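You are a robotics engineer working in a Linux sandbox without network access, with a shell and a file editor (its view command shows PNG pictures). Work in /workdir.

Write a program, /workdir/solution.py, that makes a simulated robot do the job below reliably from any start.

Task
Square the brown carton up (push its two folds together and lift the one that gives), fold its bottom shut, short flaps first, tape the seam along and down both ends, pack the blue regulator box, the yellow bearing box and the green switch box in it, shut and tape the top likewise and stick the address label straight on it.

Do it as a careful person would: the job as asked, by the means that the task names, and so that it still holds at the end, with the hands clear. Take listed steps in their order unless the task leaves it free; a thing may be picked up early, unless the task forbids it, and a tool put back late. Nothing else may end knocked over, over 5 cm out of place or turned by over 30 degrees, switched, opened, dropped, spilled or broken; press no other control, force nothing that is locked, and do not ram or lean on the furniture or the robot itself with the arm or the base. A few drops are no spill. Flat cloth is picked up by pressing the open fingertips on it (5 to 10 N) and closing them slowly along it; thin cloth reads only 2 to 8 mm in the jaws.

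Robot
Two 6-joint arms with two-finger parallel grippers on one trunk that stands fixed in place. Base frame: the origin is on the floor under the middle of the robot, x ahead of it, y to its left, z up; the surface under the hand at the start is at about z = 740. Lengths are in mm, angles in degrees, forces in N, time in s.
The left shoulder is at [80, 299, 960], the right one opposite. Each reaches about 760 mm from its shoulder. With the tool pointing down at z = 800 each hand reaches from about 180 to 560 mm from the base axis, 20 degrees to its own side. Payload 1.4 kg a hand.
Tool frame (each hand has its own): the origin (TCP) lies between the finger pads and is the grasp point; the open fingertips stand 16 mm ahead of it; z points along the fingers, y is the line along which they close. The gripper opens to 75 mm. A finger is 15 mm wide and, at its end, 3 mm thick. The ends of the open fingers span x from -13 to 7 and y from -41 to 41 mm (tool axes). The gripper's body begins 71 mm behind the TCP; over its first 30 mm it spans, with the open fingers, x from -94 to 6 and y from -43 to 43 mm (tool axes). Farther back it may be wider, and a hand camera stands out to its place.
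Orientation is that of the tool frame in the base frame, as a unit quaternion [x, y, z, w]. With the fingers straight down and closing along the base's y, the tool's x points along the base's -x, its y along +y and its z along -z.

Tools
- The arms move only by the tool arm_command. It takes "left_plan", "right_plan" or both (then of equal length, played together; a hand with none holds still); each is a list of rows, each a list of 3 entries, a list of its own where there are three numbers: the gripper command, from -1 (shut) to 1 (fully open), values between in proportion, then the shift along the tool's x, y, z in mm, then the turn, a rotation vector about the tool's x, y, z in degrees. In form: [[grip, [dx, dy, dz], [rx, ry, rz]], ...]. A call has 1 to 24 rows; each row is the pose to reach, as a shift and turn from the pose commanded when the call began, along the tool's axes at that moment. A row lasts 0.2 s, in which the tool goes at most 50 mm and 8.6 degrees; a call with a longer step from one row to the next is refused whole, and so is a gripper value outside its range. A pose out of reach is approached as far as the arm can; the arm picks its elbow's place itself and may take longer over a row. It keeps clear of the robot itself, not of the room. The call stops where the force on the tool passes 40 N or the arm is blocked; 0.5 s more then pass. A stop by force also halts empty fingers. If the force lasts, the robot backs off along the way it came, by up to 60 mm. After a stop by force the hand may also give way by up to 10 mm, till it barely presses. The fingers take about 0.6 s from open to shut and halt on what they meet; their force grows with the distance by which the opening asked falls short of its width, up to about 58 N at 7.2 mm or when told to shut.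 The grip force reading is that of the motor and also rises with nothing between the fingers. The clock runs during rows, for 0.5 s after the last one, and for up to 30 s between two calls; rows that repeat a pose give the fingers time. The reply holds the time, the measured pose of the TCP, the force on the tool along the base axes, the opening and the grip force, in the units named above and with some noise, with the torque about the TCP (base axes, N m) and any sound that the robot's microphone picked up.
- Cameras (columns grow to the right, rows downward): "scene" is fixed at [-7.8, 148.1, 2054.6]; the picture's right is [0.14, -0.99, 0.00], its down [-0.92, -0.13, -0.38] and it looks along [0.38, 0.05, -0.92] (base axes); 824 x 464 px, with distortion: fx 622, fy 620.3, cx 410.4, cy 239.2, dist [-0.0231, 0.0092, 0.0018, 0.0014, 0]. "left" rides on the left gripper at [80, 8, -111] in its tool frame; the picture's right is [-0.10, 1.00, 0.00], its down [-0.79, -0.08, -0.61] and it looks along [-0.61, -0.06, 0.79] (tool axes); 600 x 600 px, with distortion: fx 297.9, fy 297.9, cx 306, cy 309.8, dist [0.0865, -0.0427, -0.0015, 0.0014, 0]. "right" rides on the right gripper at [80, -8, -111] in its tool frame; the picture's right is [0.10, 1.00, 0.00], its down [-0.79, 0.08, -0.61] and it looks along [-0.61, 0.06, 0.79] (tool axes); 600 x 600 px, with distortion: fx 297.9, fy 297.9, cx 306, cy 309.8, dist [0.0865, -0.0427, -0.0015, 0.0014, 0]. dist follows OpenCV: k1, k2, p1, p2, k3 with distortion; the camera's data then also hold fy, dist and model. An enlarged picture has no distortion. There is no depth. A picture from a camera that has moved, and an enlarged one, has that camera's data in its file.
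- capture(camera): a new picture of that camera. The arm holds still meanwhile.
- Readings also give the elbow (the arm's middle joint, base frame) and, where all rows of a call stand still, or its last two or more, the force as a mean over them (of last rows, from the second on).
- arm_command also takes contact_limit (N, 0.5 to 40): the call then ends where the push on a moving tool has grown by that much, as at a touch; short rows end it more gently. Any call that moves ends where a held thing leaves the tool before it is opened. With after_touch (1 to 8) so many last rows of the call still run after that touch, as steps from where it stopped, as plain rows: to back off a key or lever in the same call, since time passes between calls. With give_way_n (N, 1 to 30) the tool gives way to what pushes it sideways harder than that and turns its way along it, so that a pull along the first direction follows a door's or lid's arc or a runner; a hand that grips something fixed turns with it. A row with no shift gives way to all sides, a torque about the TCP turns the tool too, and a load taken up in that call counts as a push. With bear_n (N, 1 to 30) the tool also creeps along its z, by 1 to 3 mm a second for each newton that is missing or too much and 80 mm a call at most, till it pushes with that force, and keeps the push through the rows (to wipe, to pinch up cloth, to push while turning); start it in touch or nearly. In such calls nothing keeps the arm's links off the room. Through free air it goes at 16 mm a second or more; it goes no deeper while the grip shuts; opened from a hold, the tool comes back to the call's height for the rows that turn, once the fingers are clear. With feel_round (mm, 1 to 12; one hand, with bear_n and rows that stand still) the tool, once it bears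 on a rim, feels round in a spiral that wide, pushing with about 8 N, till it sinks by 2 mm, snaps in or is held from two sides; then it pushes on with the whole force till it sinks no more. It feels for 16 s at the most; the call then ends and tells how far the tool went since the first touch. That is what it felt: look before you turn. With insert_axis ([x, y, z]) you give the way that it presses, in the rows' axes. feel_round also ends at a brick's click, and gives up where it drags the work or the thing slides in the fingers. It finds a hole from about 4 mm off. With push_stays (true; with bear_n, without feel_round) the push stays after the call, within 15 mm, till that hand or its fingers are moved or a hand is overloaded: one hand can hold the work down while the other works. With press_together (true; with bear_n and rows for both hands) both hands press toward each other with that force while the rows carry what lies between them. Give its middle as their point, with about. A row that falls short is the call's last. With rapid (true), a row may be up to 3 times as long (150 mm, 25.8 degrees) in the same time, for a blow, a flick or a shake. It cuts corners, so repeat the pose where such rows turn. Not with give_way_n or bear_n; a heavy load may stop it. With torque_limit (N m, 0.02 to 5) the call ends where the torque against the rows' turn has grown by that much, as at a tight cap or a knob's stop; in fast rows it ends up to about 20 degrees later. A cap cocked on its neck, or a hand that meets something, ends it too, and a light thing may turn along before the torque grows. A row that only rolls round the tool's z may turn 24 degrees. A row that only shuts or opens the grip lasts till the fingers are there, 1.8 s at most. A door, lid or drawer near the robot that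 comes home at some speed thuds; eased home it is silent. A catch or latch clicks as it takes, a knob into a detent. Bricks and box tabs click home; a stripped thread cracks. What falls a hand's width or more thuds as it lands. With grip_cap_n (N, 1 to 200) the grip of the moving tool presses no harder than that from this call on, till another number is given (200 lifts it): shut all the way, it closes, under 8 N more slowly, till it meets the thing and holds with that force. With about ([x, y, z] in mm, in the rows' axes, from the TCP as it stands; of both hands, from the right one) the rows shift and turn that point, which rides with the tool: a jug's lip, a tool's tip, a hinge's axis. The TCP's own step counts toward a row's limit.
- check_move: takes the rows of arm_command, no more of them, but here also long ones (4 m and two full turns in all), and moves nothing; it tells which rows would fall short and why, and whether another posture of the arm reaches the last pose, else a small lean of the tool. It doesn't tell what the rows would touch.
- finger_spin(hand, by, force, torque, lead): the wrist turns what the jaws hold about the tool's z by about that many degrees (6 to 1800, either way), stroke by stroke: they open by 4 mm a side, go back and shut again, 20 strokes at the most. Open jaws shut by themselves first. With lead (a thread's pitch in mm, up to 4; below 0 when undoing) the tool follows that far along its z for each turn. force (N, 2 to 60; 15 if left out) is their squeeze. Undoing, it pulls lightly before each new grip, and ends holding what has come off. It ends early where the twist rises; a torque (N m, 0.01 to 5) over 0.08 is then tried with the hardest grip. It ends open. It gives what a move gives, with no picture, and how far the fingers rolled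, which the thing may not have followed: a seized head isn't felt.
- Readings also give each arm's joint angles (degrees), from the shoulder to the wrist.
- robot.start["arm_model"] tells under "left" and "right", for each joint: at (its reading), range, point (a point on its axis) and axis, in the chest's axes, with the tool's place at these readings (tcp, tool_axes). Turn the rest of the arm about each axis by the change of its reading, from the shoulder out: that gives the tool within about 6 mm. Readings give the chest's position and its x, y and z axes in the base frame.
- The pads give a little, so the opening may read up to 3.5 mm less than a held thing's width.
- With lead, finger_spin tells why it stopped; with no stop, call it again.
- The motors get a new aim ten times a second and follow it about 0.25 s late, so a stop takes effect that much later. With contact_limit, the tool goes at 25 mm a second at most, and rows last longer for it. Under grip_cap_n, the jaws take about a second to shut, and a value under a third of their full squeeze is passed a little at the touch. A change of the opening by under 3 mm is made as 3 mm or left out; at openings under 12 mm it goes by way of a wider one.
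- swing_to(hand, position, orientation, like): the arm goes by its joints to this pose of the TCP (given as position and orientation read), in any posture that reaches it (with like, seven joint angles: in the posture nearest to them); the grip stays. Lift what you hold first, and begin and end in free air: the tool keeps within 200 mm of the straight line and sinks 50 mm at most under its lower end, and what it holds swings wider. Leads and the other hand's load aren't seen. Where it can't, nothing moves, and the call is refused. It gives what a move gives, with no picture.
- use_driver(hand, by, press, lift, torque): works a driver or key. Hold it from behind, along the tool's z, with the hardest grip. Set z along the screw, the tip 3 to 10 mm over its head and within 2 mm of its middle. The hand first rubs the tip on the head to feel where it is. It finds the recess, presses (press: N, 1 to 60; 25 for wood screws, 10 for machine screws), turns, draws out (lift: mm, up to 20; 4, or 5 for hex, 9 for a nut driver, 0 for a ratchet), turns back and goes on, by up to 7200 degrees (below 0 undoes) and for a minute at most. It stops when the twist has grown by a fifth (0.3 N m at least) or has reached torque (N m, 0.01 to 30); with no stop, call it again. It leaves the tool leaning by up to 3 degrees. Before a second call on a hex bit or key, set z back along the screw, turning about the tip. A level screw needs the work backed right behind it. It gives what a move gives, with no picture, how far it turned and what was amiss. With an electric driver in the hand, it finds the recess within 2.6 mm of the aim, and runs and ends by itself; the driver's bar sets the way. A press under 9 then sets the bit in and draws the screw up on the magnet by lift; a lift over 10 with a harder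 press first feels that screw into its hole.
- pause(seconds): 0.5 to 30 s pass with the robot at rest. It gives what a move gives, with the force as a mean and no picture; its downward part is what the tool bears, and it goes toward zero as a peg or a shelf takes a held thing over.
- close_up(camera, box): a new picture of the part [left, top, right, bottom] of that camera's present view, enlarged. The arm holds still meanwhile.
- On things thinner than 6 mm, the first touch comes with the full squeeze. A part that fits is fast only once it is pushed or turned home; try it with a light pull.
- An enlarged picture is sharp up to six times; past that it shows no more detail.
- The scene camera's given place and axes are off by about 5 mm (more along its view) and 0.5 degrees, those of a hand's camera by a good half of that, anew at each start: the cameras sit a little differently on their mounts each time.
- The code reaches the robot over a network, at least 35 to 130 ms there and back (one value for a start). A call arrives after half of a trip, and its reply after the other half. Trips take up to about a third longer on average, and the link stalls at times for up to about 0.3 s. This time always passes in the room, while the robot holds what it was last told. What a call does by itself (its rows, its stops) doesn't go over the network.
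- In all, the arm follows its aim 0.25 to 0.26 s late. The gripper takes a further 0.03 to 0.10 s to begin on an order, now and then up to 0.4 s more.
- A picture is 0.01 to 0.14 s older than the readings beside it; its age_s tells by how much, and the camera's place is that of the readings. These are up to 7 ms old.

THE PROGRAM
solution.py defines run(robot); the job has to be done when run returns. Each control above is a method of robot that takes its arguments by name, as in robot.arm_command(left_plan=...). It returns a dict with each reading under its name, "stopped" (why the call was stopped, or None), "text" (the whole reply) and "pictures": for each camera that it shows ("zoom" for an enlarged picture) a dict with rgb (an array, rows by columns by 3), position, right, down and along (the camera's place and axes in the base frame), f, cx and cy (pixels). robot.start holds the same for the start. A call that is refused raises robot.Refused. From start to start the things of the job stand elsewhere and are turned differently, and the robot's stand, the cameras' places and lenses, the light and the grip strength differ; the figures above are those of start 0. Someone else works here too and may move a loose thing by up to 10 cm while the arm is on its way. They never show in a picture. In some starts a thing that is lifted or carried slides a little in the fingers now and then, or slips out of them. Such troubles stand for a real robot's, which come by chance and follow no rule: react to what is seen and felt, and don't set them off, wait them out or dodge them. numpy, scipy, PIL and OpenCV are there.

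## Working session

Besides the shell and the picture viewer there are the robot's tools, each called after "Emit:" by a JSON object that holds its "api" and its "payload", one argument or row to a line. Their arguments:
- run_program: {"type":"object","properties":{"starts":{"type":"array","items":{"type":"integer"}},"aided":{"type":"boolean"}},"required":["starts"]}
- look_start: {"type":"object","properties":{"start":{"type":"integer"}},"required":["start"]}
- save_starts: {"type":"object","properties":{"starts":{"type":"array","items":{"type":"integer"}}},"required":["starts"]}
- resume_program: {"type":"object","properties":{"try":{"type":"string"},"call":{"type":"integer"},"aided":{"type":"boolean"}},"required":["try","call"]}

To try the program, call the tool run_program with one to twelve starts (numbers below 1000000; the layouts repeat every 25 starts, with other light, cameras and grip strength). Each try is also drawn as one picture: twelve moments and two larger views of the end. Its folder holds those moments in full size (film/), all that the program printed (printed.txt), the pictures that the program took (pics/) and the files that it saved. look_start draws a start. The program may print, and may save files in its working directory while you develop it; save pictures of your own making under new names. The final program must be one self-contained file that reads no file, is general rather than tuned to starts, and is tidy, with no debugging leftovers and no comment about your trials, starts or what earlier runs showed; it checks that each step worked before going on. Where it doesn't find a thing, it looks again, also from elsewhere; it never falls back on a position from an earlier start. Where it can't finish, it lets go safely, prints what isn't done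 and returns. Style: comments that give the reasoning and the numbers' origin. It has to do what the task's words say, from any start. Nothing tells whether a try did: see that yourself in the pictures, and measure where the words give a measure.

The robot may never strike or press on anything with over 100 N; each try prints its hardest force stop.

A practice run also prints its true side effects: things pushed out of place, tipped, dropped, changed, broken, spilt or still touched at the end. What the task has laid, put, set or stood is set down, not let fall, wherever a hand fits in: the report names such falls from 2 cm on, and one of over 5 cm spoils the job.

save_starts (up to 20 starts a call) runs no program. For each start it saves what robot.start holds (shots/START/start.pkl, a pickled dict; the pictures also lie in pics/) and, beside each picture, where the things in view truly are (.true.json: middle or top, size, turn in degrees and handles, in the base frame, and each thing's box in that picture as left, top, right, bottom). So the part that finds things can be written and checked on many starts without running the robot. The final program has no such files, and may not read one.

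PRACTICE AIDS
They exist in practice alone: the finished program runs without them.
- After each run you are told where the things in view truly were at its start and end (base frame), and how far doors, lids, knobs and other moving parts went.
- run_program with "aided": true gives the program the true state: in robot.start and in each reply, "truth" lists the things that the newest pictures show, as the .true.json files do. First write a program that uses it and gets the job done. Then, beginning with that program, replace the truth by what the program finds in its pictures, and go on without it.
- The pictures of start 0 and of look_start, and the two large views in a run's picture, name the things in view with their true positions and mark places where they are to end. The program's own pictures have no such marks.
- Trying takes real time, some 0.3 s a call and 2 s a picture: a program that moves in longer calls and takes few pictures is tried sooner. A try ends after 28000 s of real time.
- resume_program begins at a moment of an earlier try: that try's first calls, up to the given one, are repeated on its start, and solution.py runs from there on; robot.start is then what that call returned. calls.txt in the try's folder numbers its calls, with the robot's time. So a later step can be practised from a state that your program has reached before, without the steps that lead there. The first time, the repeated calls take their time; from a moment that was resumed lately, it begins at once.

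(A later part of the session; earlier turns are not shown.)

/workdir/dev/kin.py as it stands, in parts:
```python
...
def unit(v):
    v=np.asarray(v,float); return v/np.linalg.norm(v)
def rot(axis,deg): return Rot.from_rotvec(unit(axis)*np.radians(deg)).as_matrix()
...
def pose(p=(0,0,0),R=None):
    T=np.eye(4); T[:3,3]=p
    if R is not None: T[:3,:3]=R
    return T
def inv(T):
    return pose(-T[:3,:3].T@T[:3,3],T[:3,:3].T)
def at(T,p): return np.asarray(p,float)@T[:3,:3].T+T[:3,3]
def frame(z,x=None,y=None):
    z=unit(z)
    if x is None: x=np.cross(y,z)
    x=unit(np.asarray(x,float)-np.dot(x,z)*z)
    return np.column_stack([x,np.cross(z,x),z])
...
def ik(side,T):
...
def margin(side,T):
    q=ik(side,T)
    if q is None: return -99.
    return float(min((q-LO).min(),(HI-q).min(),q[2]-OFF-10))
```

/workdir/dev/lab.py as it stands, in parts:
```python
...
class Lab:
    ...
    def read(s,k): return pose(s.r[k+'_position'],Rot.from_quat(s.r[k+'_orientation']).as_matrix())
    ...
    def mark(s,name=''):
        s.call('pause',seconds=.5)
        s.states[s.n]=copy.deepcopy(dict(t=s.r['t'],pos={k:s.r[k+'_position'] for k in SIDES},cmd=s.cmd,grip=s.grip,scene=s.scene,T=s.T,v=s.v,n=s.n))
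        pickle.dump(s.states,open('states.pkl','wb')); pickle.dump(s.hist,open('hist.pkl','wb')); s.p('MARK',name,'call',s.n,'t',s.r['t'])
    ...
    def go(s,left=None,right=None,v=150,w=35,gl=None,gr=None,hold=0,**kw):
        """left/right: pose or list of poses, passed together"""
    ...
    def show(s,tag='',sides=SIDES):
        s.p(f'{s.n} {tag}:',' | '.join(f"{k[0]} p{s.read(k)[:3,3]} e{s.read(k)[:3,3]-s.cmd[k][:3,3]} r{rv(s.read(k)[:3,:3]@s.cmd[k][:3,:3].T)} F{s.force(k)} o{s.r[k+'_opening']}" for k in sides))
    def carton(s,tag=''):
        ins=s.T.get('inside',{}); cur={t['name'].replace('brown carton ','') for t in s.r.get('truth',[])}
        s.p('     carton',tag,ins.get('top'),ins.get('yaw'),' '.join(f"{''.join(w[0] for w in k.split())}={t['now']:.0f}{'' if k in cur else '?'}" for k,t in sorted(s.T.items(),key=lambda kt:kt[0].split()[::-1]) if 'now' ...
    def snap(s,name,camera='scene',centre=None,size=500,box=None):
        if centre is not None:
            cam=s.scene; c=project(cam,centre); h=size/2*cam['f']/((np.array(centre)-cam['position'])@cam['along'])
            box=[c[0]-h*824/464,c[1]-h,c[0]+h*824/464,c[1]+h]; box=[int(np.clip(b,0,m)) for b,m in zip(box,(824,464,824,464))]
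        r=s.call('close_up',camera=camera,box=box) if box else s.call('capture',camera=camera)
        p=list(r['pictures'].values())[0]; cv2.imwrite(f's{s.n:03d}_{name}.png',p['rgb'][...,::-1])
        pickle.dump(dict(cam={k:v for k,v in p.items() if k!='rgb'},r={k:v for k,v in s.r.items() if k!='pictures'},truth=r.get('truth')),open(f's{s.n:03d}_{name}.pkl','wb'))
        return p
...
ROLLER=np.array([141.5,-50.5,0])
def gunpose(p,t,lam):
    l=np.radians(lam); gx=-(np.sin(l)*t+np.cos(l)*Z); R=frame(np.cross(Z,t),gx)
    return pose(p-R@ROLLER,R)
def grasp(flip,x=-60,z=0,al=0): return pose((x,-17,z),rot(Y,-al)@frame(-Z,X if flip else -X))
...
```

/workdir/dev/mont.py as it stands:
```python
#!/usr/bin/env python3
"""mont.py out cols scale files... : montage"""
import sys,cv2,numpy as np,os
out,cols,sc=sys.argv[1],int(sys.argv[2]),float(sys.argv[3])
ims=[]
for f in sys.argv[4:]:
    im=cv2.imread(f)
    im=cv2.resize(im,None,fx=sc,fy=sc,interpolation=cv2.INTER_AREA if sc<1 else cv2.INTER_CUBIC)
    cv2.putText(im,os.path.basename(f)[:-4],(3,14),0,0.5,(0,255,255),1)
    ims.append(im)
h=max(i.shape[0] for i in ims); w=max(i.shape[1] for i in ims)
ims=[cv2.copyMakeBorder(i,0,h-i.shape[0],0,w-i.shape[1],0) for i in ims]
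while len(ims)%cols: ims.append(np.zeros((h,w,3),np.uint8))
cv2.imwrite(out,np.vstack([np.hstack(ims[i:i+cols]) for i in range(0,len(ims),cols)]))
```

```bash
cd /workdir && cat dev/lab.py && cat dev/last.sh && cat solution.py
```

```text
"""dev harness for experiments"""
import pickle,os,copy,glob,cv2,re
from kin import *
np.set_printoptions(precision=1,suppress=True,linewidth=160)
SIDES=('left','right')
def project(cam,P):
    d=np.asarray(P,float)-cam['position']; z=d@cam['along']; x=d@cam['right']/z; y=d@cam['down']/z
    if 'dist' in cam:
        k1,k2,p1,p2,k3=cam['dist']; r2=x*x+y*y; k=1+r2*(k1+r2*(k2+r2*k3))
        x,y=x*k+2*p1*x*y+p2*(r2+2*x*x),y*k+p1*(r2+2*y*y)+2*p2*x*y
    return np.stack([cam['f']*x+cam['cx'],cam.get('fy',cam['f'])*y+cam['cy']],-1)
def ray(cam,uv):
    uv=np.asarray(uv,float); K=np.array([[cam['f'],0,cam['cx']],[0,cam.get('fy',cam['f']),cam['cy']],[0,0,1.]])
    n=cv2.undistortPoints(uv.reshape(-1,1,2),K,np.asarray(cam.get('dist',np.zeros(5)),float)).reshape(uv.shape)
    return n[...,:1]*cam['right']+n[...,1:]*cam['down']+cam['along']
def on_plane(cam,uv,z):
    d=ray(cam,uv); return cam['position']+d*((z-cam['position'][2])/d[...,2:])
class Lab:
    def __init__(s,robot,resume=False):
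        s.robot=robot; s.r=robot.start; s.n=0; s.v={}; s.log=open('log.txt','w',buffering=1); s.states={}; s.hist=[]
        if 'arm_model' in robot.start and robot.start['t']==0:
            s.cmd={k:s.read(k) for k in SIDES}; s.grip={k:1. for k in SIDES}
            s.scene={k:v for k,v in robot.start['pictures']['scene'].items() if k!='rgb'}; s.T={}
        else:
            key=(robot.start['t'],)
            for f in sorted(glob.glob('/workdir/runs/*/states.pkl'),reverse=True):
                st=pickle.load(open(f,'rb'))
                c=[v for v in st.values() if abs(v['t']-key[0])<.06 and all(np.linalg.norm(np.array(v['pos'][k])-robot.start[k+'_position'])<1 for k in SIDES)]
                if c: break
            c=c[-1]; s.cmd,s.grip,s.scene,s.T,s.v,s.n=c['cmd'],c['grip'],c['scene'],c['T'],c['v'],c['n']
            s.p('resumed from',f,s.n)
        s.note(robot.start)
    def p(s,*a): print(*a,file=s.log)
    def note(s,r):
        for t in r.get('truth') or []: s.T[t['name'].replace('brown carton ','')]=t
    def read(s,k): return pose(s.r[k+'_position'],Rot.from_quat(s.r[k+'_orientation']).as_matrix())
    def force(s,k): return np.array(s.r.get(k+'_mean force',s.r[k+'_ft_force']))
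    def q(s,k): return np.delete(s.r[k+'_joint angles'],2)
    def call(s,name,**kw):
        r=getattr(s.robot,name)(**kw); s.n+=1; s.note(r)
        if 'left_position' in r: s.r=r
        s.hist.append((s.n,name,kw,{k:v for k,v in r.items() if k!='pictures'},copy.deepcopy(s.cmd)))
        return r
    def mark(s,name=''):
        s.call('pause',seconds=.5)
        s.states[s.n]=copy.deepcopy(dict(t=s.r['t'],pos={k:s.r[k+'_position'] for k in SIDES},cmd=s.cmd,grip=s.grip,scene=s.scene,T=s.T,v=s.v,n=s.n))
        pickle.dump(s.states,open('states.pkl','wb')); pickle.dump(s.hist,open('hist.pkl','wb')); s.p('MARK',name,'call',s.n,'t',s.r['t'])
    def rows(s,paths,grips=None,**kw):
        """paths: side -> list of poses (one per row)"""
        n=max(len(p) for p in paths.values()); grips=grips or {}
        for i0 in range(0,n,24):
            i1=min(n,i0+24); plan={}; start=copy.deepcopy(s.cmd); seg={}
            for k,P in paths.items():
                P=list(P)+[P[-1]]*(n-len(P)); seg[k]=P[i0:i1]; g=grips.get(k,s.grip[k]); g=list(np.broadcast_to(g,(n,)))[i0:i1]
                D=[inv(s.cmd[k])@T for T in seg[k]]
                plan[k+'_plan']=[[float(gi),[round(float(v),2) for v in d[:3,3]],[round(float(v),3) for v in rv(d[:3,:3])]] for gi,d in zip(g,D)]
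                s.grip[k]=g[-1]
            r=s.call('arm_command',**plan,**kw)
            extra=[l for l in r['text'].split('\n') if not re.match(r'(left|right)_|t:|chest|(left|right) joints allow',l)]
            if extra: s.p('   !!',s.n,' / '.join(extra)[:400])
            loose=r['stopped'] or any('out of reach' in l for l in extra) or 'bear_n' in kw or 'give_way_n' in kw
            for k in paths:
                s.cmd[k]=seg[k][-1]
                if loose:
                    P=[start[k]]+seg[k]; M=s.read(k)
                    if max(np.abs(p-P[0]).max() for p in P)<1e-6 and 'bear_n' not in kw: continue
                    c=[blend(a,b,t) for a,b in zip(P,P[1:]) for t in np.linspace(0,1,11)]
                    e=[np.linalg.norm(T[:3,3]-M[:3,3])+3*np.linalg.norm(rv(T[:3,:3]@M[:3,:3].T)) for T in c]
                    s.cmd[k]=c[int(np.argmin(e))] if min(e)<20 and 'bear_n' not in kw else M
            if loose and (r['stopped'] or 'out of reach' in r['text']): return r['stopped'] or 'reach'
    def go(s,left=None,right=None,v=150,w=35,gl=None,gr=None,hold=0,**kw):
        """left/right: pose or list of poses, passed together"""
        way={k:([P] if isinstance(P,np.ndarray) else list(P)) for k,P in (('left',left),('right',right)) if P is not None}
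        m=max(len(p) for p in way.values()); paths={k:[] for k in way}; cur=dict(s.cmd)
        for j in range(m):
            nxt={k:P[min(j,len(P)-1)] for k,P in way.items()}
            n=int(np.ceil(max(max(np.linalg.norm(nxt[k][:3,3]-cur[k][:3,3])/(v*.2),np.linalg.norm(rv(nxt[k][:3,:3]@cur[k][:3,:3].T))/(w*.2),1e-3) for k in way)))
            for k in way: paths[k]+=[blend(cur[k],nxt[k],(i+1)/n) for i in range(n)]
            cur.update(nxt)
        for k in way:
            paths[k]+=[paths[k][-1]]*hold
            mg=[margin(k,T) for T in paths[k]]
            if min(mg)<0: i=int(np.argmin(mg)); s.p('   margin',k,round(min(mg)),paths[k][i][:3,3],ik(k,paths[k][i]))
        return s.rows(paths,{k:g for k,g in (('left',gl),('right',gr)) if g is not None},**kw)
    def jgo(s,left=None,right=None,w=35,**kw):
        """joint-space way"""
        way={k:P for k,P in (('left',left),('right',right)) if P is not None}
        a={k:ik(k,s.cmd[k]) for k in way}; b={k:ik(k,way[k]) for k in way}
        n=max(int(np.abs(a[k]-b[k]).max()/5)+1 for k in way)
        return s.go(**{k:[fk(k,a[k]+(b[k]-a[k])*(i+1)/n) for i in range(n-1)]+[way[k]] for k in way},v=220,w=40,**kw)
    def fingers(s,gl=None,gr=None,n=4,**kw):
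        return s.rows({k:[s.cmd[k]]*n for k,g in (('left',gl),('right',gr)) if g is not None},{k:g for k,g in (('left',gl),('right',gr)) if g is not None},**kw)
    def shift(s,k,d,R=None):
        return pose(s.cmd[k][:3,3]+d,s.cmd[k][:3,:3] if R is None else R@s.cmd[k][:3,:3])
    def show(s,tag='',sides=SIDES):
        s.p(f'{s.n} {tag}:',' | '.join(f"{k[0]} p{s.read(k)[:3,3]} e{s.read(k)[:3,3]-s.cmd[k][:3,3]} r{rv(s.read(k)[:3,:3]@s.cmd[k][:3,:3].T)} F{s.force(k)} o{s.r[k+'_opening']}" for k in sides))
    def carton(s,tag=''):
        ins=s.T.get('inside',{}); cur={t['name'].replace('brown carton ','') for t in s.r.get('truth',[])}
        s.p('     carton',tag,ins.get('top'),ins.get('yaw'),' '.join(f"{''.join(w[0] for w in k.split())}={t['now']:.0f}{'' if k in cur else '?'}" for k,t in sorted(s.T.items(),key=lambda kt:kt[0].split()[::-1]) if 'now' in t))
    def snap(s,name,camera='scene',centre=None,size=500,box=None):
        if centre is not None:
            cam=s.scene; c=project(cam,centre); h=size/2*cam['f']/((np.array(centre)-cam['position'])@cam['along'])
            box=[c[0]-h*824/464,c[1]-h,c[0]+h*824/464,c[1]+h]; box=[int(np.clip(b,0,m)) for b,m in zip(box,(824,464,824,464))]
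        r=s.call('close_up',camera=camera,box=box) if box else s.call('capture',camera=camera)
        p=list(r['pictures'].values())[0]; cv2.imwrite(f's{s.n:03d}_{name}.png',p['rgb'][...,::-1])
        pickle.dump(dict(cam={k:v for k,v in p.items() if k!='rgb'},r={k:v for k,v in s.r.items() if k!='pictures'},truth=r.get('truth')),open(f's{s.n:03d}_{name}.pkl','wb'))
        return p
def tip(p,R,d=(-3,0,16)):
    return pose(np.asarray(p,float)-R@d,R)
ROLLER=np.array([141.5,-50.5,0])
def gunpose(p,t,lam):
    l=np.radians(lam); gx=-(np.sin(l)*t+np.cos(l)*Z); R=frame(np.cross(Z,t),gx)
    return pose(p-R@ROLLER,R)
def grasp(flip,x=-60,z=0,al=0): return pose((x,-17,z),rot(Y,-al)@frame(-Z,X if flip else -X))
def settle(s,side,T,n=2,**kw):
    s.go(**{side:T},**kw)
    for i in range(n):
        M=s.read(side); s.go(**{side:pose(s.cmd[side][:3,3]+T[:3,3]-M[:3,3],T[:3,:3]@M[:3,:3].T@s.cmd[side][:3,:3])})
#!/bin/bash
# last.sh [cols scale]: log and montage of the newest run
d=$(ls -d /workdir/runs/* | tail -1); echo $d; cat $d/log.txt | cut -c1-330; tail -5 $d/printed.txt
ls $d/s[0-9]*.png >/dev/null 2>&1 && /workdir/dev/mont.py /workdir/tmp/m.png ${1:-3} ${2:-0.6} $d/s[0-9]*.png
import sys; sys.path.insert(0,'/workdir/dev')
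from lab import *
def run(robot):
    s=Lab(robot)
    G=pose((499,-246,769),rot(Z,10)); up=pose((0,0,70))
    T=G@grasp(0,-58,-3)
    s.go(right=up@T,gr=0.2); settle(s,'right',T,1); s.snap('r','right'); s.fingers(gr=-1); s.show('grip',['right'])
    s.go(right=pose((0,0,50))@T,v=60); s.show('lift',['right']); s.snap('r','right'); s.p(s.T['red tape gun']); s.p(s.r['right_moment'],s.q('right')-ik('right',s.cmd['right']),s.r['right_finger_force'])
    T2=pose((400,-330,766),rot(Z,-100)@T[:3,:3])
    s.go(right=pose((0,0,50))@T2); s.show('over',['right']); s.go(right=T2,v=50); s.fingers(gr=0.2); s.go(right=up@T2); s.snap('park',centre=(420,-400,770),size=350)
    g=s.T['red tape gun']; s.p(g); G=pose(g['centre'],rot(Z,g['yaw'])); s.v['park']=G
    T=G@grasp(1,-34,-5)
    s.jgo(right=up@T); s.mark('parked'); settle(s,'right',T,1); s.snap('r','right'); s.fingers(gr=-1); s.show('grip',['right'])
    s.go(right=pose((0,0,120))@T,v=60); s.show('lift',['right']); s.snap('r','right'); s.p(s.T['red tape gun']); s.p(s.r['right_moment'],s.q('right')-ik('right',s.cmd['right']))
    t=rot(Z,105)@X
    T=gunpose(np.array([470,-70,850.]),t,30)@grasp(1,-34,-5); s.p(ik('right',T))
    s.jgo(right=[pose((0,0,100))@T][0]); s.go(right=T); s.show('hang',['right']); s.p(s.r['right_moment'],s.q('right')-ik('right',s.cmd['right']))
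    s.snap('hang',centre=(450,0,850),size=450); s.snap('r','right'); s.p(s.T['red tape gun'])
    s.mark('gun')
```

View /workdir/start0/pics/000_scene.png

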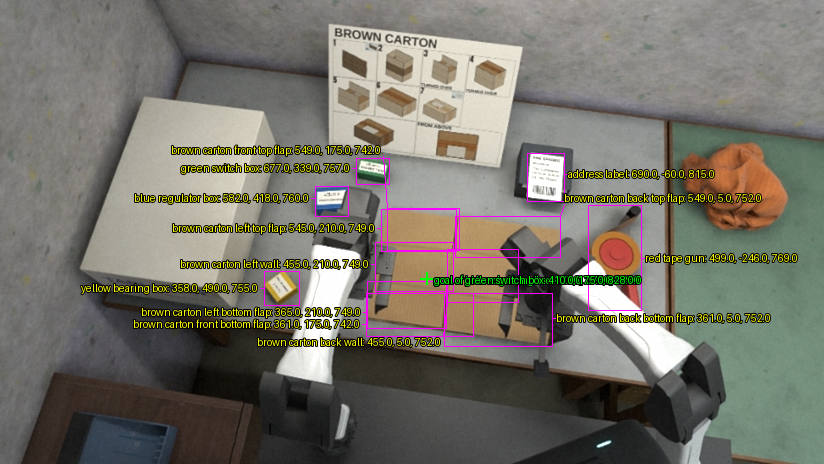

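```bash
cd /workdir && dev/last.sh 3 0.6; ls runs/014_start0; cat shots/0/pics/000_scene.true.json | head -c 5000
```

```text
/workdir/runs/014_start0
5 grip: r p[ 444.5 -272.9  769.3] e[ 1.5  0.3 10.5] r[-0.  -0.8  0.2] F[-1.9  0.4  4.3] o21.7
6 lift: r p[ 432.  -274.5  798.4] e[-12.8  -1.7 -17.6] r[-0.6  3.3  0.1] F[ 5.2  0.5 -6.6] o21.7
{'name': 'red tape gun', 'centre': [488.0, -250.0, 793.0], 'size': [307.0, 125.0, 58.0], 'yaw': 7.0, 'tilt': 4, 'foot_top_z': [753.0, 834.0], 'handles': [[398.0, -279.0, 799.0]]}
[-0.11, 0.35, 0.04] [ 0.   2.1  1.3 -0.   0.3 -0.1] 58.0
8 over: r p[ 391.3 -325.8  804.7] e[ -8.7   4.2 -11.3] r[1.  2.4 0.2] F[ 6.5 -0.9 -6.6] o21.7
{'name': 'red tape gun', 'centre': [418.0, -389.0, 769.0], 'size': [307.0, 125.0, 58.0], 'yaw': -93.0, 'tilt': 0, 'foot_top_z': [740.0, 798.0], 'handles': [[405.0, -295.0, 769.0]]}
MARK parked call 15 t 25.9
19 grip: r p[ 404.2 -354.6  763.7] e[ 2.5 -2.5  4.4] r[-0.3 -1.  -0.2] F[0.4 0.1 1.3] o22.0
20 lift: r p[ 395.  -349.8  868.6] e[ -7.8   4.4 -15.4] r[1.8 2.6 0.2] F[-0.1 -0.1 -6.7] o22.0
{'name': 'red tape gun', 'centre': [408.0, -383.0, 871.0], 'size': [307.0, 125.0, 58.0], 'yaw': -96.0, 'tilt': 5, 'foot_top_z': [832.0, 910.0], 'handles': [[400.0, -289.0, 876.0]]}
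[0.15, 0.02, 0.04] [-0.2  1.8  1.  -0.1 -1.6 -0.4]
[ 48.8  14.1 128.7 -52.8 123.8 -30. ]
23 hang: r p[456.3 -15.  990.5] e[ -3.3  -3.  -28.2] r[-3.1  4.3  0.4] F[0.6 0.2 1.1] o22.0
[0.07, 0.08, 0.04] [-0.2  0.9  0.9  4.2 -0.7  1.4]
{'name': 'red tape gun', 'centre': [464.0, -53.0, 961.0], 'size': [307.0, 125.0, 58.0], 'yaw': -89.0, 'tilt': 81, 'foot_top_z': [795.0, 1128.0], 'handles': [[458.0, 10.0, 1032.0]]}
MARK gun call 26 t 39.3
calls.txt
film
film.png
hist.pkl
log.txt
pics
printed.txt
s004_r.pkl
s004_r.png
s007_r.pkl
s007_r.png
s012_park.pkl
s012_park.png
s018_r.pkl
s018_r.png
s021_r.pkl
s021_r.png
s024_hang.pkl
s024_hang.png
s025_r.pkl
s025_r.png
solution.py
states.pkl
{"time_s": 0.0, "things": [{"name": "blue regulator box", "centre": [582.0, 418.0, 760.0], "size": [75.0, 55.0, 40.0], "yaw": 102.0, "tilt": 0, "foot_top_z": [740.0, 780.0], "box": [315, 186, 348, 216]}, {"name": "brown carton inside", "top": [410.0, 175.0, 828.0], "size": [228.0, 158.0], "yaw": -90.0}, {"name": "yellow bearing box", "centre": [358.0, 490.0, 755.0], "size": [52.0, 52.0, 30.0], "yaw": -133.0, "tilt": 0, "foot_top_z": [740.0, 770.0], "box": [264, 271, 299, 305]}, {"name": "green switch box", "centre": [677.0, 339.0, 757.0], "size": [70.0, 40.0, 34.0], "yaw": 87.0, "tilt": 0, "foot_top_z": [740.0, 774.0], "box": [356, 158, 389, 184]}, {"name": "address label", "centre": [690.0, -60.0, 815.0], "size": [76.0, 114.0, 0.0], "yaw": -90.0, "tilt": 0, "foot_top_z": [814.0, 816.0], "box": [527, 153, 564, 201]}, {"name": "brown carton back bottom flap", "centre": [361.0, 5.0, 752.0], "handles": [[326.0, -34.0, 752.0]], "moves": "turns", "axis": [0.0, -1.0, 0.0], "pivot": [404.0, 5.0, 752.0], "now": 0.0, "shut_open": [90.0, 0.0], "box": [444, 293, 552, 346]}, {"name": "brown carton back wall", "centre":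 [455.0, 5.0, 752.0], "moves": "turns", "axis": [-1.0, 0.0, 0.0], "pivot": [455.0, -115.0, 750.0], "now": 178.0, "shut_open": [90.0, 0.0], "box": [447, 249, 518, 302]}, {"name": "brown carton left bottom flap", "centre": [365.0, 210.0, 749.0], "handles": [[330.0, 183.0, 750.0]], "moves": "turns", "axis": [0.0, -1.0, 0.03], "pivot": [408.0, 210.0, 749.0], "now": 0.0, "shut_open": [90.0, 0.0], "box": [367, 281, 446, 328]}, {"name": "brown carton front bottom flap", "centre": [361.0, 175.0, 742.0], "handles": [[326.0, 214.0, 742.0]], "moves": "turns", "axis": [0.0, 1.0, 0.0], "pivot": [404.0, 175.0, 742.0], "now": 0.0, "shut_open": [90.0, 0.0], "box": [366, 293, 473, 336]}, {"name": "brown carton left wall", "centre": [455.0, 210.0, 749.0], "moves": "turns", "axis": [-1.0, 0.0, 0.0], "pivot": [455.0, 125.0, 750.0], "now": 2.0, "shut_open": [90.0, 0.0], "box": [375, 242, 453, 291]}, {"name": "brown carton back top flap", "centre": [549.0, 5.0, 752.0], "handles": [[584.0, 5.0, 752.0]], "moves": "turns", "axis": [0.0, 1.0, 0.0], "pivot": [506.0, 5.0, 752.0], "now": 0.0, "shut_open": [90.0, 0.0], "box": [455, 216, 560, 257]}, {"name": "red tape gun", "centre": [499.0, -246.0, 769.0], "size": [307.0, 125.0, 58.0], "yaw": 10.0, "tilt": 0, "foot_top_z": [740.0, 798.0], "handles": [[410.0, -279.0, 769.0]], "box": [588, 205, 641, 310]}, {"name": "brown carton left top flap", "centre": [545.0, 210.0, 749.0], "handles": [[580.0, 210.0, 749.0]], "moves": "turns", "axis": [0.0, 1.0, -0.03], "pivot": [502.0, 210.0, 749.0], "now": 0.0, "shut_open": [90.0, 0.0], "box": [381, 209, 456, 251]}, {"name": "brown carton front top flap", "centre": [549.0, 175.0, 742.0], "handles": [[584.0, 175.0, 742.0]], "moves": "turns", "axis": [0.0, -1.0, 0.0], "pivot": [506.0, 175.0, 742.0], "now": 0.0, "shut_open":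 [90.0, 0.0], "box": [387, 208, 459, 250]}]}
```

View /workdir/tmp/m.png

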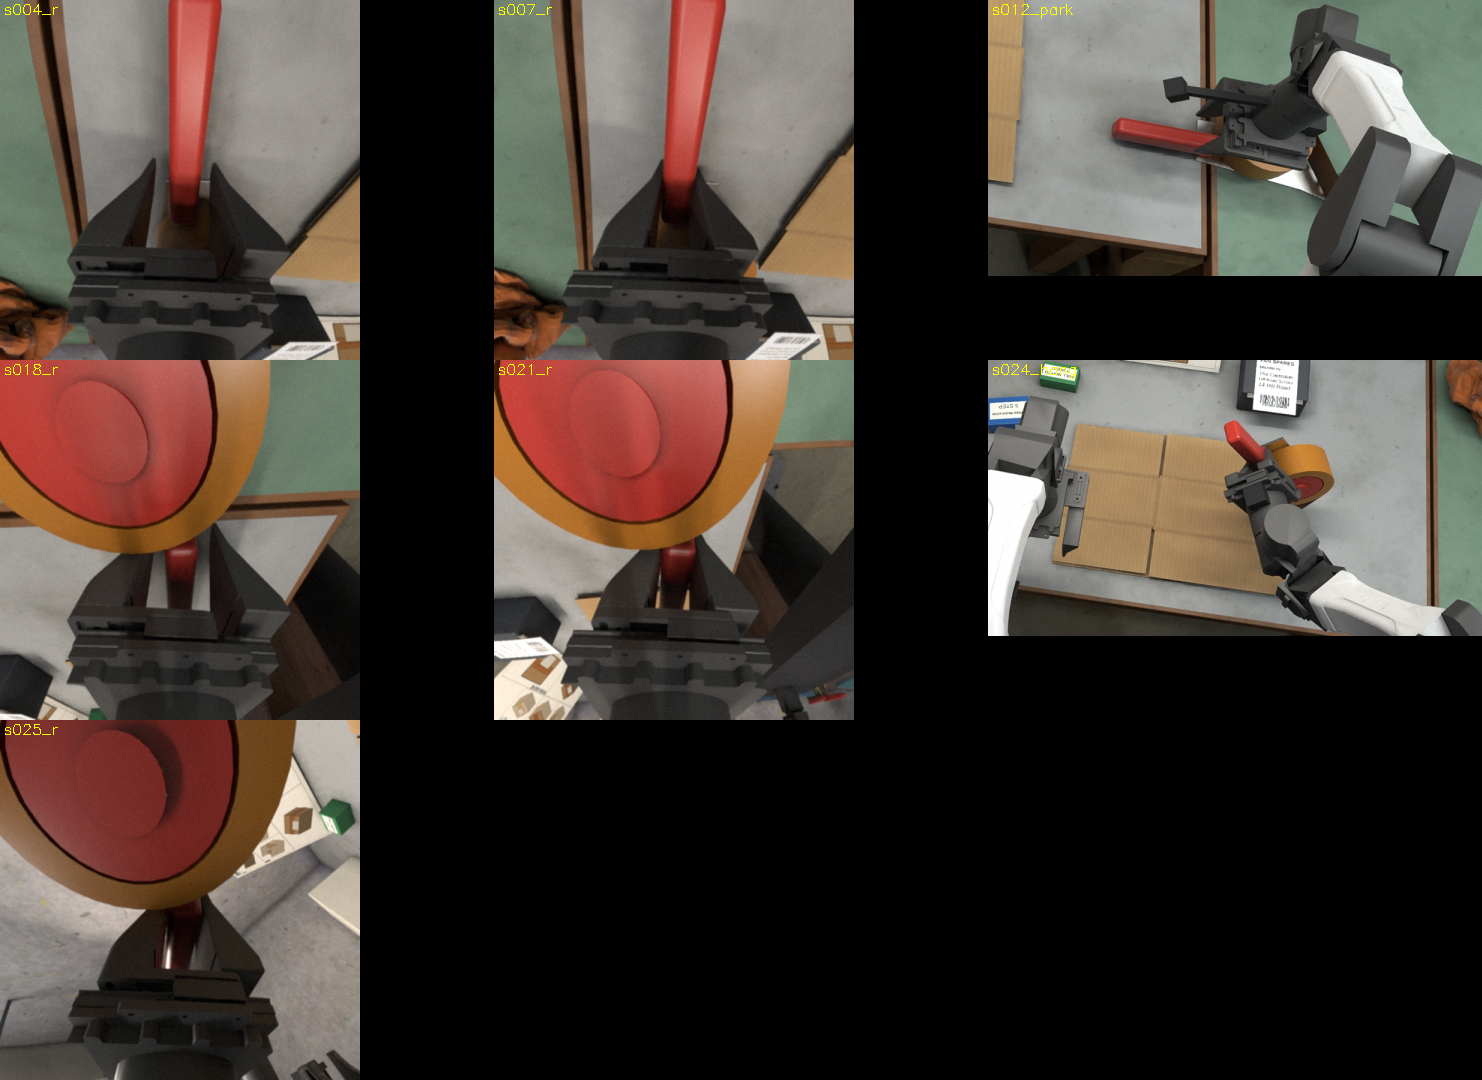

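```bash
cd /workdir && cat >> dev/lab.py <<'E'
def camT(side):
    s=1 if side=='left' else -1
    al=unit([-.61,-.06*s,.79]); return pose([80,8*s,-111],frame(al,[-.10*s,1,0]))
def look(side,eye,target,zmin=775,pref=None):
    """tool pose with the camera at eye looking at target; best margin, TCP above zmin"""
    best=None
    for roll in range(0,360,10):
        R=frame(np.array(target,float)-eye,np.cross(np.array(target,float)-eye,Z)+1e-6*X)@rot(Z,roll)
        T=pose(eye,R)@inv(camT(side)); m=min(margin(side,T),15)
        if at(T,[[0,41,16],[0,-41,16],[-94,0,-68]])[:,2].min()<zmin: continue
        m-=abs((roll-(180 if pref is None else pref)+180)%360-180)*.02
        if best is None or m>best[0]: best=(m,T,roll)
    return best[1]
E
cd dev && python -c "
from lab import *
for eye in [(300,120,900),(330,130,890),(280,80,880),(300,150,930)]:
    T=look('left',np.array(eye,float),(450,-20,780)); print(eye,T[:3,3],T[:3,2],ik('left',T),margin('left',T))
for lam in (30,45,60):
  for d in (0,120):
    t=rot(Z,105)@X
    T=gunpose(np.array([470,-70,790.])+d*t,t,lam)@grasp(1,-34,-5); print(lam,d,T[:3,3],ik('right',T))
"
```

```text
(300, 120, 900) [384.7  40.8 826.9] [ 0.3 -0.3 -0.9] [ 37.7  29.1 104.3  24.8  88.    0.7] 63.15404492078649
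(330, 130, 890) [402.7  38.8 818. ] [ 0.2 -0.3 -0.9] [ 35.9  33.  100.4  25.   84.1  -8.6] 62.983909029149586
(280, 80, 880) [383.5  19.  814. ] [ 0.4 -0.2 -0.9] [ 41.2  30.6 106.1  18.3  94.5  15.4] 68.85419450756021
(300, 150, 930) [373.8  66.1 850.6] [ 0.2 -0.2 -0.9] [ 35.7  24.6 104.4  32.7  85.9  -6.6] 55.30111965477441
30 0 [459.6 -12.  958.7] [ 48.8  24.7 132.6 -67.3 123.8 -30. ]
30 120 [428.6 103.9 958.7] [ 62.1  36.5 111.2 -57.7 137.1 -30. ]
45 0 [448.8  28.3 937.8] [ 55.1  34.4 125.2 -69.6 130.1 -45. ]
45 120 [417.8 144.2 937.8] [ 66.3  46.8  99.9 -56.6 141.3 -45. ]
60 0 [439.8  61.9 906.8] [ 59.5  45.6 117.  -72.6 134.5 -60. ]
60 120 [408.8 177.8 906.8] [ 69.3  58.2  88.  -56.2 144.3 -60. ]
```

```bash
cd /workdir && cat dev/head.py - > solution.py <<'E'
def run(robot):
    s=Lab(robot)
    t=rot(Z,105)@X; H=grasp(1,-34,-5)
    def gun(tag):
        s.show(tag,['right']); g=s.T['red tape gun']; M=s.read('right')@inv(H)
        s.p('    roller(read)',at(M,ROLLER),'lean',round(float(np.degrees(np.arctan2(-M[:3,0]@t,-M[2,0]))),1),'truth',g['centre'],g['tilt'],g['foot_top_z'],'mom',s.r['right_moment'], [l for l in s.r['text'].split('\n') if 'sound' in l or 'heard' in l])
    s.go(left=look('left',np.array([470,330,860.]),(460,0,770)))
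    p=np.array([470,-70,790.])
    s.go(right=gunpose(p,t,30)@H,v=40); s.snap('l','left',box=[150,150,450,450]); gun('touch')
    p[2]=770
    s.go(right=gunpose(p,t,30)@H,v=30); s.snap('l','left',box=[150,150,450,450]); gun('press')
    s.mark('pressed')
    for d in (40,80,120):
        s.go(right=gunpose(p+d*t,t,30)@H,v=40); s.snap('l','left',box=[150,150,450,450]); gun('roll'); s.carton()
    s.snap('s',centre=(450,0,750),size=300)
    s.mark('rolled')
    p=p+120*t
    for lam in (15,0,-15):
        s.go(right=gunpose(p,t,lam)@H,v=40,w=15); s.snap('l','left',box=[150,150,450,450]); gun('tilt'); s.carton()
    s.go(right=gunpose(p+30*t+50*Z,t,-15)@H,v=40); s.snap('l','left',box=[150,150,450,450]); gun('lift'); s.carton()
    s.snap('s',centre=(450,0,750),size=300)
    s.p(s.r['text']); s.p(list(s.T))
E
```

```text
(no output)
```

Emit:
{"api": "resume_program", "payload": {
  "try": "014_start0",
  "call": 26,
  "aided": true
}}

```text
start 0: the program ran to its end; ended at 62 s after 23 calls; force stops 0; side effects: tape gun is still touched; picture: runs/015_start0/film.png
truly, at the start (base frame, mm): blue regulator box middle [582.0, 418.0, 760.0], turned 102.0 degrees; brown carton inside top [410.0, 175.0, 828.0], turned -90.0 degrees; yellow bearing box middle [358.0, 490.0, 755.0], turned -133.0 degrees; green switch box middle [677.0, 339.0, 757.0], turned 87.0 degrees; address label middle [690.0, -60.0, 815.0], turned -90.0 degrees; brown carton back bottom flap middle [361.0, 5.0, 752.0], turned to 0.0 degrees (shut 90.0, open 0.0); brown carton back wall middle [455.0, 5.0, 752.0], turned to 178.0 degrees (shut 90.0, open 0.0); brown carton left bottom flap middle [365.0, 210.0, 749.0], turned to 0.0 degrees (shut 90.0, open 0.0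); brown carton front bottom flap middle [361.0, 175.0, 742.0], turned to 0.0 degrees (shut 90.0, open 0.0); brown carton left wall middle [455.0, 210.0, 749.0], turned to 2.0 degrees (shut 90.0, open 0.0); brown carton back top flap middle [549.0, 5.0, 752.0], turned to 0.0 degrees (shut 90.0, open 0.0); red tape gun middle [499.0, -246.0, 769.0], turned 10.0 degrees; brown carton left top flap middle [545.0, 210.0, 749.0], turned to 0.0 degrees (shut 90.0, open 0.0); brown carton front top flap middle [549.0, 175.0, 742.0], turned to 0.0 degrees (shut 90.0, open 0.0)
truly, at the end (base frame, mm): brown carton middle [455.0, 175.0, 742.0], turned -90.0 degrees; blue regulator box middle [582.0, 418.0, 760.0], turned 102.0 degrees; brown carton inside top [410.0, 175.0, 828.0], turned -90.0 degrees; yellow bearing box middle [358.0, 490.0, 755.0], turned -133.0 degrees; green switch box middle [677.0, 339.0, 757.0], turned 87.0 degrees; address label middle [690.0, -60.0, 815.0], turned -90.0 degrees; red tape gun middle [446.0, -27.0, 892.0], turned 146.0 degrees; brown carton left wall middle [455.0, 210.0, 749.0], turned to 2.0 degrees (shut 90.0, open 0.0); brown carton left top flap middle [545.0, 210.0, 749.0], turned to 0.0 degrees (shut 90.0, open 0.0); brown carton front top flap middle [549.0, 175.0, 742.0], turned to 0.0 degrees (shut 90.0, open 0.0); brown carton left bottom flap middle [365.0, 210.0, 749.0], turned to 0.0 degrees (shut 90.0, open 0.0); brown carton front bottom flap middle [361.0, 175.0, 742.0], turned to 0.0 degrees (shut 90.0, open 0.0); brown carton back wall middle [455.0, 5.0, 752.0], turned to 178.0 degrees (shut 90.0, open 0.0); brown carton back top flap middle [549.0, 5.0, 752.0], turned to 0.0 degrees (shut 90.0, open 0.0); brown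 carton back bottom flap middle [361.0, 5.0, 752.0], turned to 0.0 degrees (shut 90.0, open 0.0); label feeder middle [716.0, -60.0, 777.0], turned -90.0 degrees
truly, parts that move: brown carton back bottom flap turns from 90 (shut) to 0 (open) degrees: 0 at the start, 0 to 0 on the way, 0 at the end; brown carton back wall turns from 90 (shut) to 0 (open) degrees: 178 at the start, 178 to 178 on the way, 178 at the end; brown carton left bottom flap turns from 90 (shut) to 0 (open) degrees: 0 at the start, 0 to 0 on the way, 0 at the end; brown carton front bottom flap turns from 90 (shut) to 0 (open) degrees: 0 at the start, 0 to 0 on the way, 0 at the end; brown carton left wall turns from 90 (shut) to 0 (open) degrees: 2 at the start, 2 to 2 on the way, 2 at the end; brown carton back top flap turns from 90 (shut) to 0 (open) degrees: 0 at the start, 0 to 0 on the way, 0 at the end; brown carton left top flap turns from 90 (shut) to 0 (open) degrees: 0 at the start, 0 to 0 on the way, 0 at the end; brown carton front top flap turns from 90 (shut) to 0 (open) degrees: 0 at the start, 0 to 0 on the way, 0 at the end
```

```bash
cd /workdir && dev/last.sh 4 0.6
```

```text
/workdir/runs/015_start0
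resumed from /workdir/runs/014_start0/states.pkl 26
29 touch: r p[456.  -15.4 938.3] e[ -3.6  -3.4 -20.4] r[-2.4  3.5  0.3] F[-0.8 -1.3  0.8] o22.0
    roller(read) [456.3 -80.6 771.9] lean 31.5 truth [464.0, -53.0, 908.0] 82 [742.0, 1075.0] mom [0.07, 0.13, 0.04] []
31 press: r p[459.4 -13.5 938.8] e[-0.2 -1.5  0.1] r[-0.4  0.5 -0.1] F[-1.8 -1.3  3.8] o22.0
    roller(read) [468.2 -72.8 770.4] lean 30.3 truth [469.0, -51.0, 909.0] 86 [743.0, 1075.0] mom [-0.1, 0.17, 0.03] []
MARK pressed call 32 t 47.6
34 roll: r p[449.   20.2 939.1] e[-0.3 -6.5  0.4] r[-0.7  0.2 -0.7] F[-2.5 -4.6  0.7] o22.0
    roller(read) [458.  -39.9 771. ] lean 30.6 truth [460.0, -18.0, 910.0] 86 [744.0, 1076.0] mom [0.03, -0.03, 0.0] []
     carton  [410.0, 172.0, 833.0] -90.0 bbf=0 fbf=-0 lbf=0 rbf=-0? btf=0 ftf=-0 ltf=0 rtf=-0? bw=178 lw=2 rw=2?
36 roll: r p[439.9  59.5 940.1] e[ 1.  -5.8  1.4] r[-0.7  0.1 -0.7] F[-1.1 -3.5  0.7] o22.0
    roller(read) [449.4  -0.6 772. ] lean 30.6 truth [452.0, 22.0, 911.0] 86 [746.0, 1077.0] mom [-0.03, -0.1, 0.03] []
     carton  [410.0, 172.0, 833.0] -90.0 bbf=0 fbf=-0 lbf=0 rbf=-0? btf=0 ftf=-0 ltf=0 rtf=-0? bw=178 lw=2 rw=2?
38 roll: r p[430.7  98.1 940.9] e[ 2.1 -5.8  2.2] r[-0.5 -0.1 -0.8] F[-1.  -3.7  1.6] o22.0
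    roller(read) [440.6  38.5 772.7] lean 30.5 truth [444.0, 60.0, 913.0] 87 [747.0, 1078.0] mom [-0.05, -0.05, 0.02] []
     carton  [410.0, 172.0, 833.0] -90.0 bbf=0 fbf=-0 lbf=0 rbf=-0? btf=0 ftf=-0 ltf=0 rtf=-0? bw=178 lw=2 rw=2?
MARK rolled call 40 t 54.2
42 tilt: r p[442.3  58.2 951.5] e[ 1.9 -1.6  3.3] r[-0.1 -0.7 -0.8] F[ 2.2  5.3 -3.1] o22.0
    roller(read) [442.8  43.9 773.3] lean 15.3 truth [451.0, 28.0, 915.0] 87 [749.0, 1081.0] mom [-0.03, -0.1, -0.04] []
     carton  [410.0, 172.0, 833.0] -90.0 bbf=0 fbf=-0 lbf=0 rbf=-0? btf=0 ftf=-0 ltf=0 rtf=-0? bw=178 lw=2 rw=2?
44 tilt: r p[453.6  16.1 948.1] e[1.2 1.3 2.6] r[ 1.2 -0.6 -0.7] F[ 2.   2.2 -2.9] o22.0
    roller(read) [442.3  51.  773.2] lean -1.0 truth [458.0, -6.0, 906.0] 87 [749.0, 1062.0] mom [0.18, 0.01, -0.08] []
     carton  [410.0, 175.0, 828.0] -90.0 bbf=0 fbf=0 lbf=0 rbf=-0? btf=0 ftf=0 ltf=0 rtf=-0? bw=178 lw=2 rw=2?
46 tilt: r p[463.6 -25.9 931. ] e[-0.3  2.   0.2] r[ 1.3  0.3 -0.6] F[-0.8  1.4 -1. ] o22.0
    roller(read) [438.6  51.7 772. ] lean -16.3 truth [464.0, -39.0, 885.0] 86 [719.0, 1052.0] mom [0.23, 0.07, -0.08] []
     carton  [410.0, 175.0, 828.0] -90.0 bbf=0 fbf=0 lbf=0 rbf=-0? btf=0 ftf=0 ltf=0 rtf=-0? bw=178 lw=2 rw=2?
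48 lift: r p[449.4  -7.9 937.8] e[ -6.7  -9.  -43. ] r[-5.1  5.4  0.1] F[ 0.5 -0.3 -7.8] o22.0
    roller(read) [409.   51.6 774.2] lean -11.6 truth [446.0, -27.0, 892.0] 79 [726.0, 1058.0] mom [0.18, -0.11, 0.02] []
     carton  [410.0, 175.0, 828.0] -90.0 bbf=0 fbf=0 lbf=0 rbf=-0? btf=0 ftf=0 ltf=0 rtf=-0? bw=178 lw=2 rw=2?
t: 62.0
left_position: [467.1, 199.6, 822.1]
left_orientation: [0.648, 0.694, -0.234, 0.21]
left_ft_force: [-3.3, 0.0, 0.4]
left_moment: [0.07, -0.01, 0.04]
left_opening: 75.0
left_finger_force: 0.1
left_joint angles: [5.0, 38.4, 0.0, 91.6, 47.2, 53.4, -80.1]
left_elbow: [243.0, 284.0, 1167.0]
right_position: [449.4, -7.9, 937.8]
right_orientation: [-0.022, 0.746, 0.152, 0.648]
right_ft_force: [0.5, -0.3, -7.8]
right_moment: [0.18, -0.11, 0.02]
right_opening: 22.0
right_finger_force: 58.0
right_joint angles: [45.6, 20.0, 0.0, 135.8, -58.3, 120.4, 15.3]
right_elbow: [137.0, -221.0, 1207.9]
right joints allow a turn about the tool's z of: [100.0, -130.0]
chest position: [0.1, -0.0, 960.0]
chest axes: [[1.0, 0.0, -0.0001], [0.0, 1.0, 0.0], [0.0001, 0.0, 1.0]]
['blue regulator box', 'inside', 'yellow bearing box', 'green switch box', 'address label', 'back bottom flap', 'back wall', 'left bottom flap', 'front bottom flap', 'left wall', 'back top flap', 'red tape gun', 'left top flap', 'front top flap', 'label feeder', 'orange work shirt', 'right wall', 'right bottom flap', 'right top 
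```

View /workdir/tmp/m.png

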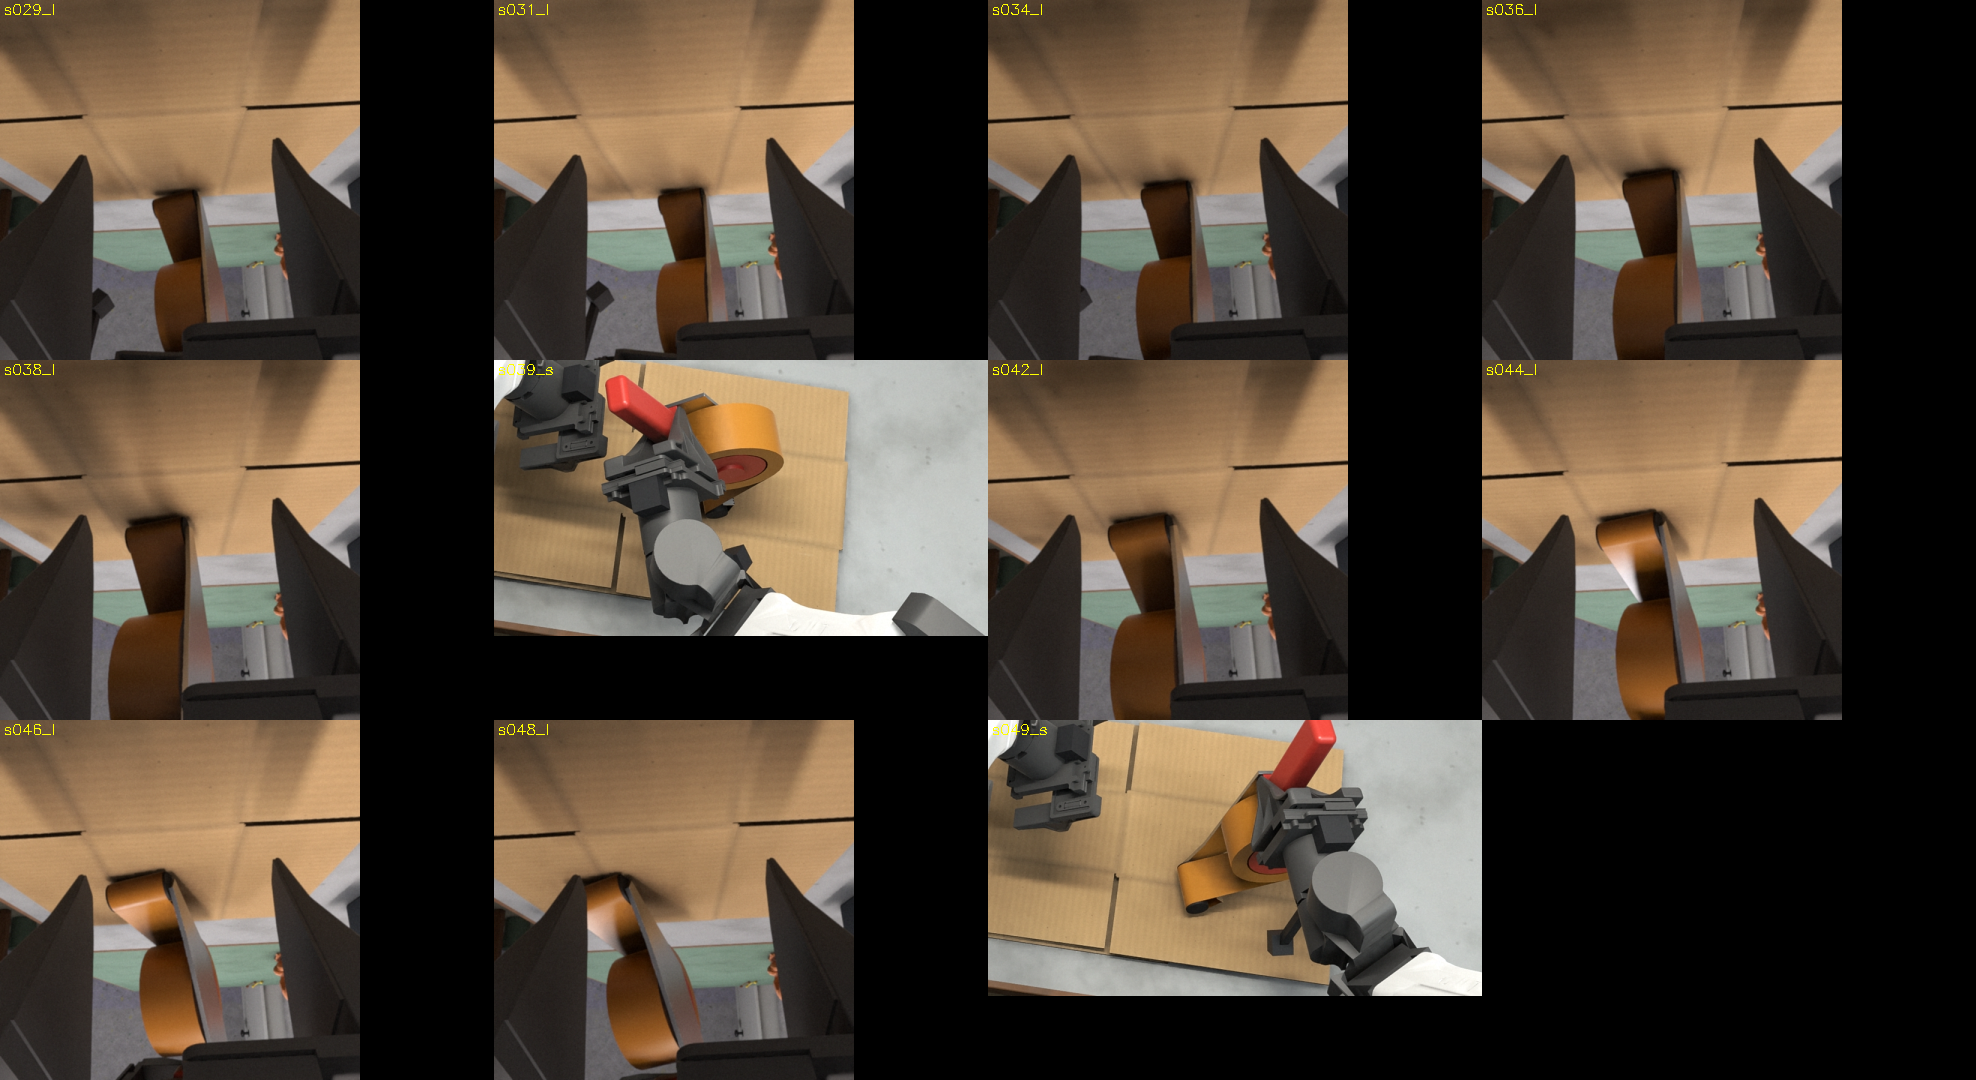

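```bash
cd /workdir && cat dev/head.py - > solution.py <<'E'
def run(robot):
    s=Lab(robot)
    t=rot(Z,105)@X; H=grasp(1,-34,-5)
    def gun(tag):
        s.show(tag,['right']); g=s.T['red tape gun']; M=s.read('right')@inv(H)
        s.p('    roller(read)',at(M,ROLLER),'lean',round(float(np.degrees(np.arctan2(-M[:3,0]@t,-M[2,0]))),1),'truth',g['centre'],g['tilt'],g['foot_top_z'],'mom',s.r['right_moment'])
    def gp(p,lam,b=-4.5):
        G=gunpose(np.zeros(3),t,lam); return pose(p,rot(t,b))@G@H
    p=np.array([470,-70,765.]); B=[200,250,400,450]
    s.go(right=gp(p,30),v=30); s.snap('l','left',box=B); gun('level')
    p[2]=740
    s.go(right=gp(p,30),v=30); s.snap('l','left',box=B); gun('press')
    s.mark('pressed')
    for d in (40,80,120):
        s.go(right=gp(p+d*t,30),v=40); s.snap('l','left',box=B); gun('roll')
    s.snap('s',centre=(450,0,750),size=300)
    s.mark('rolled')
    p=p+120*t; B=[150,150,450,450]
    s.go(right=gp(p+10*t+90*Z,30),v=40); s.snap('l','left',box=B); gun('lift')
    s.go(right=gp(p+40*t+130*Z,30),v=40); s.snap('l','left',box=B); gun('lift'); s.carton()
    s.snap('s',centre=(450,0,750),size=300)
    s.p(list(s.T))
E
```

```text
(no output)
```

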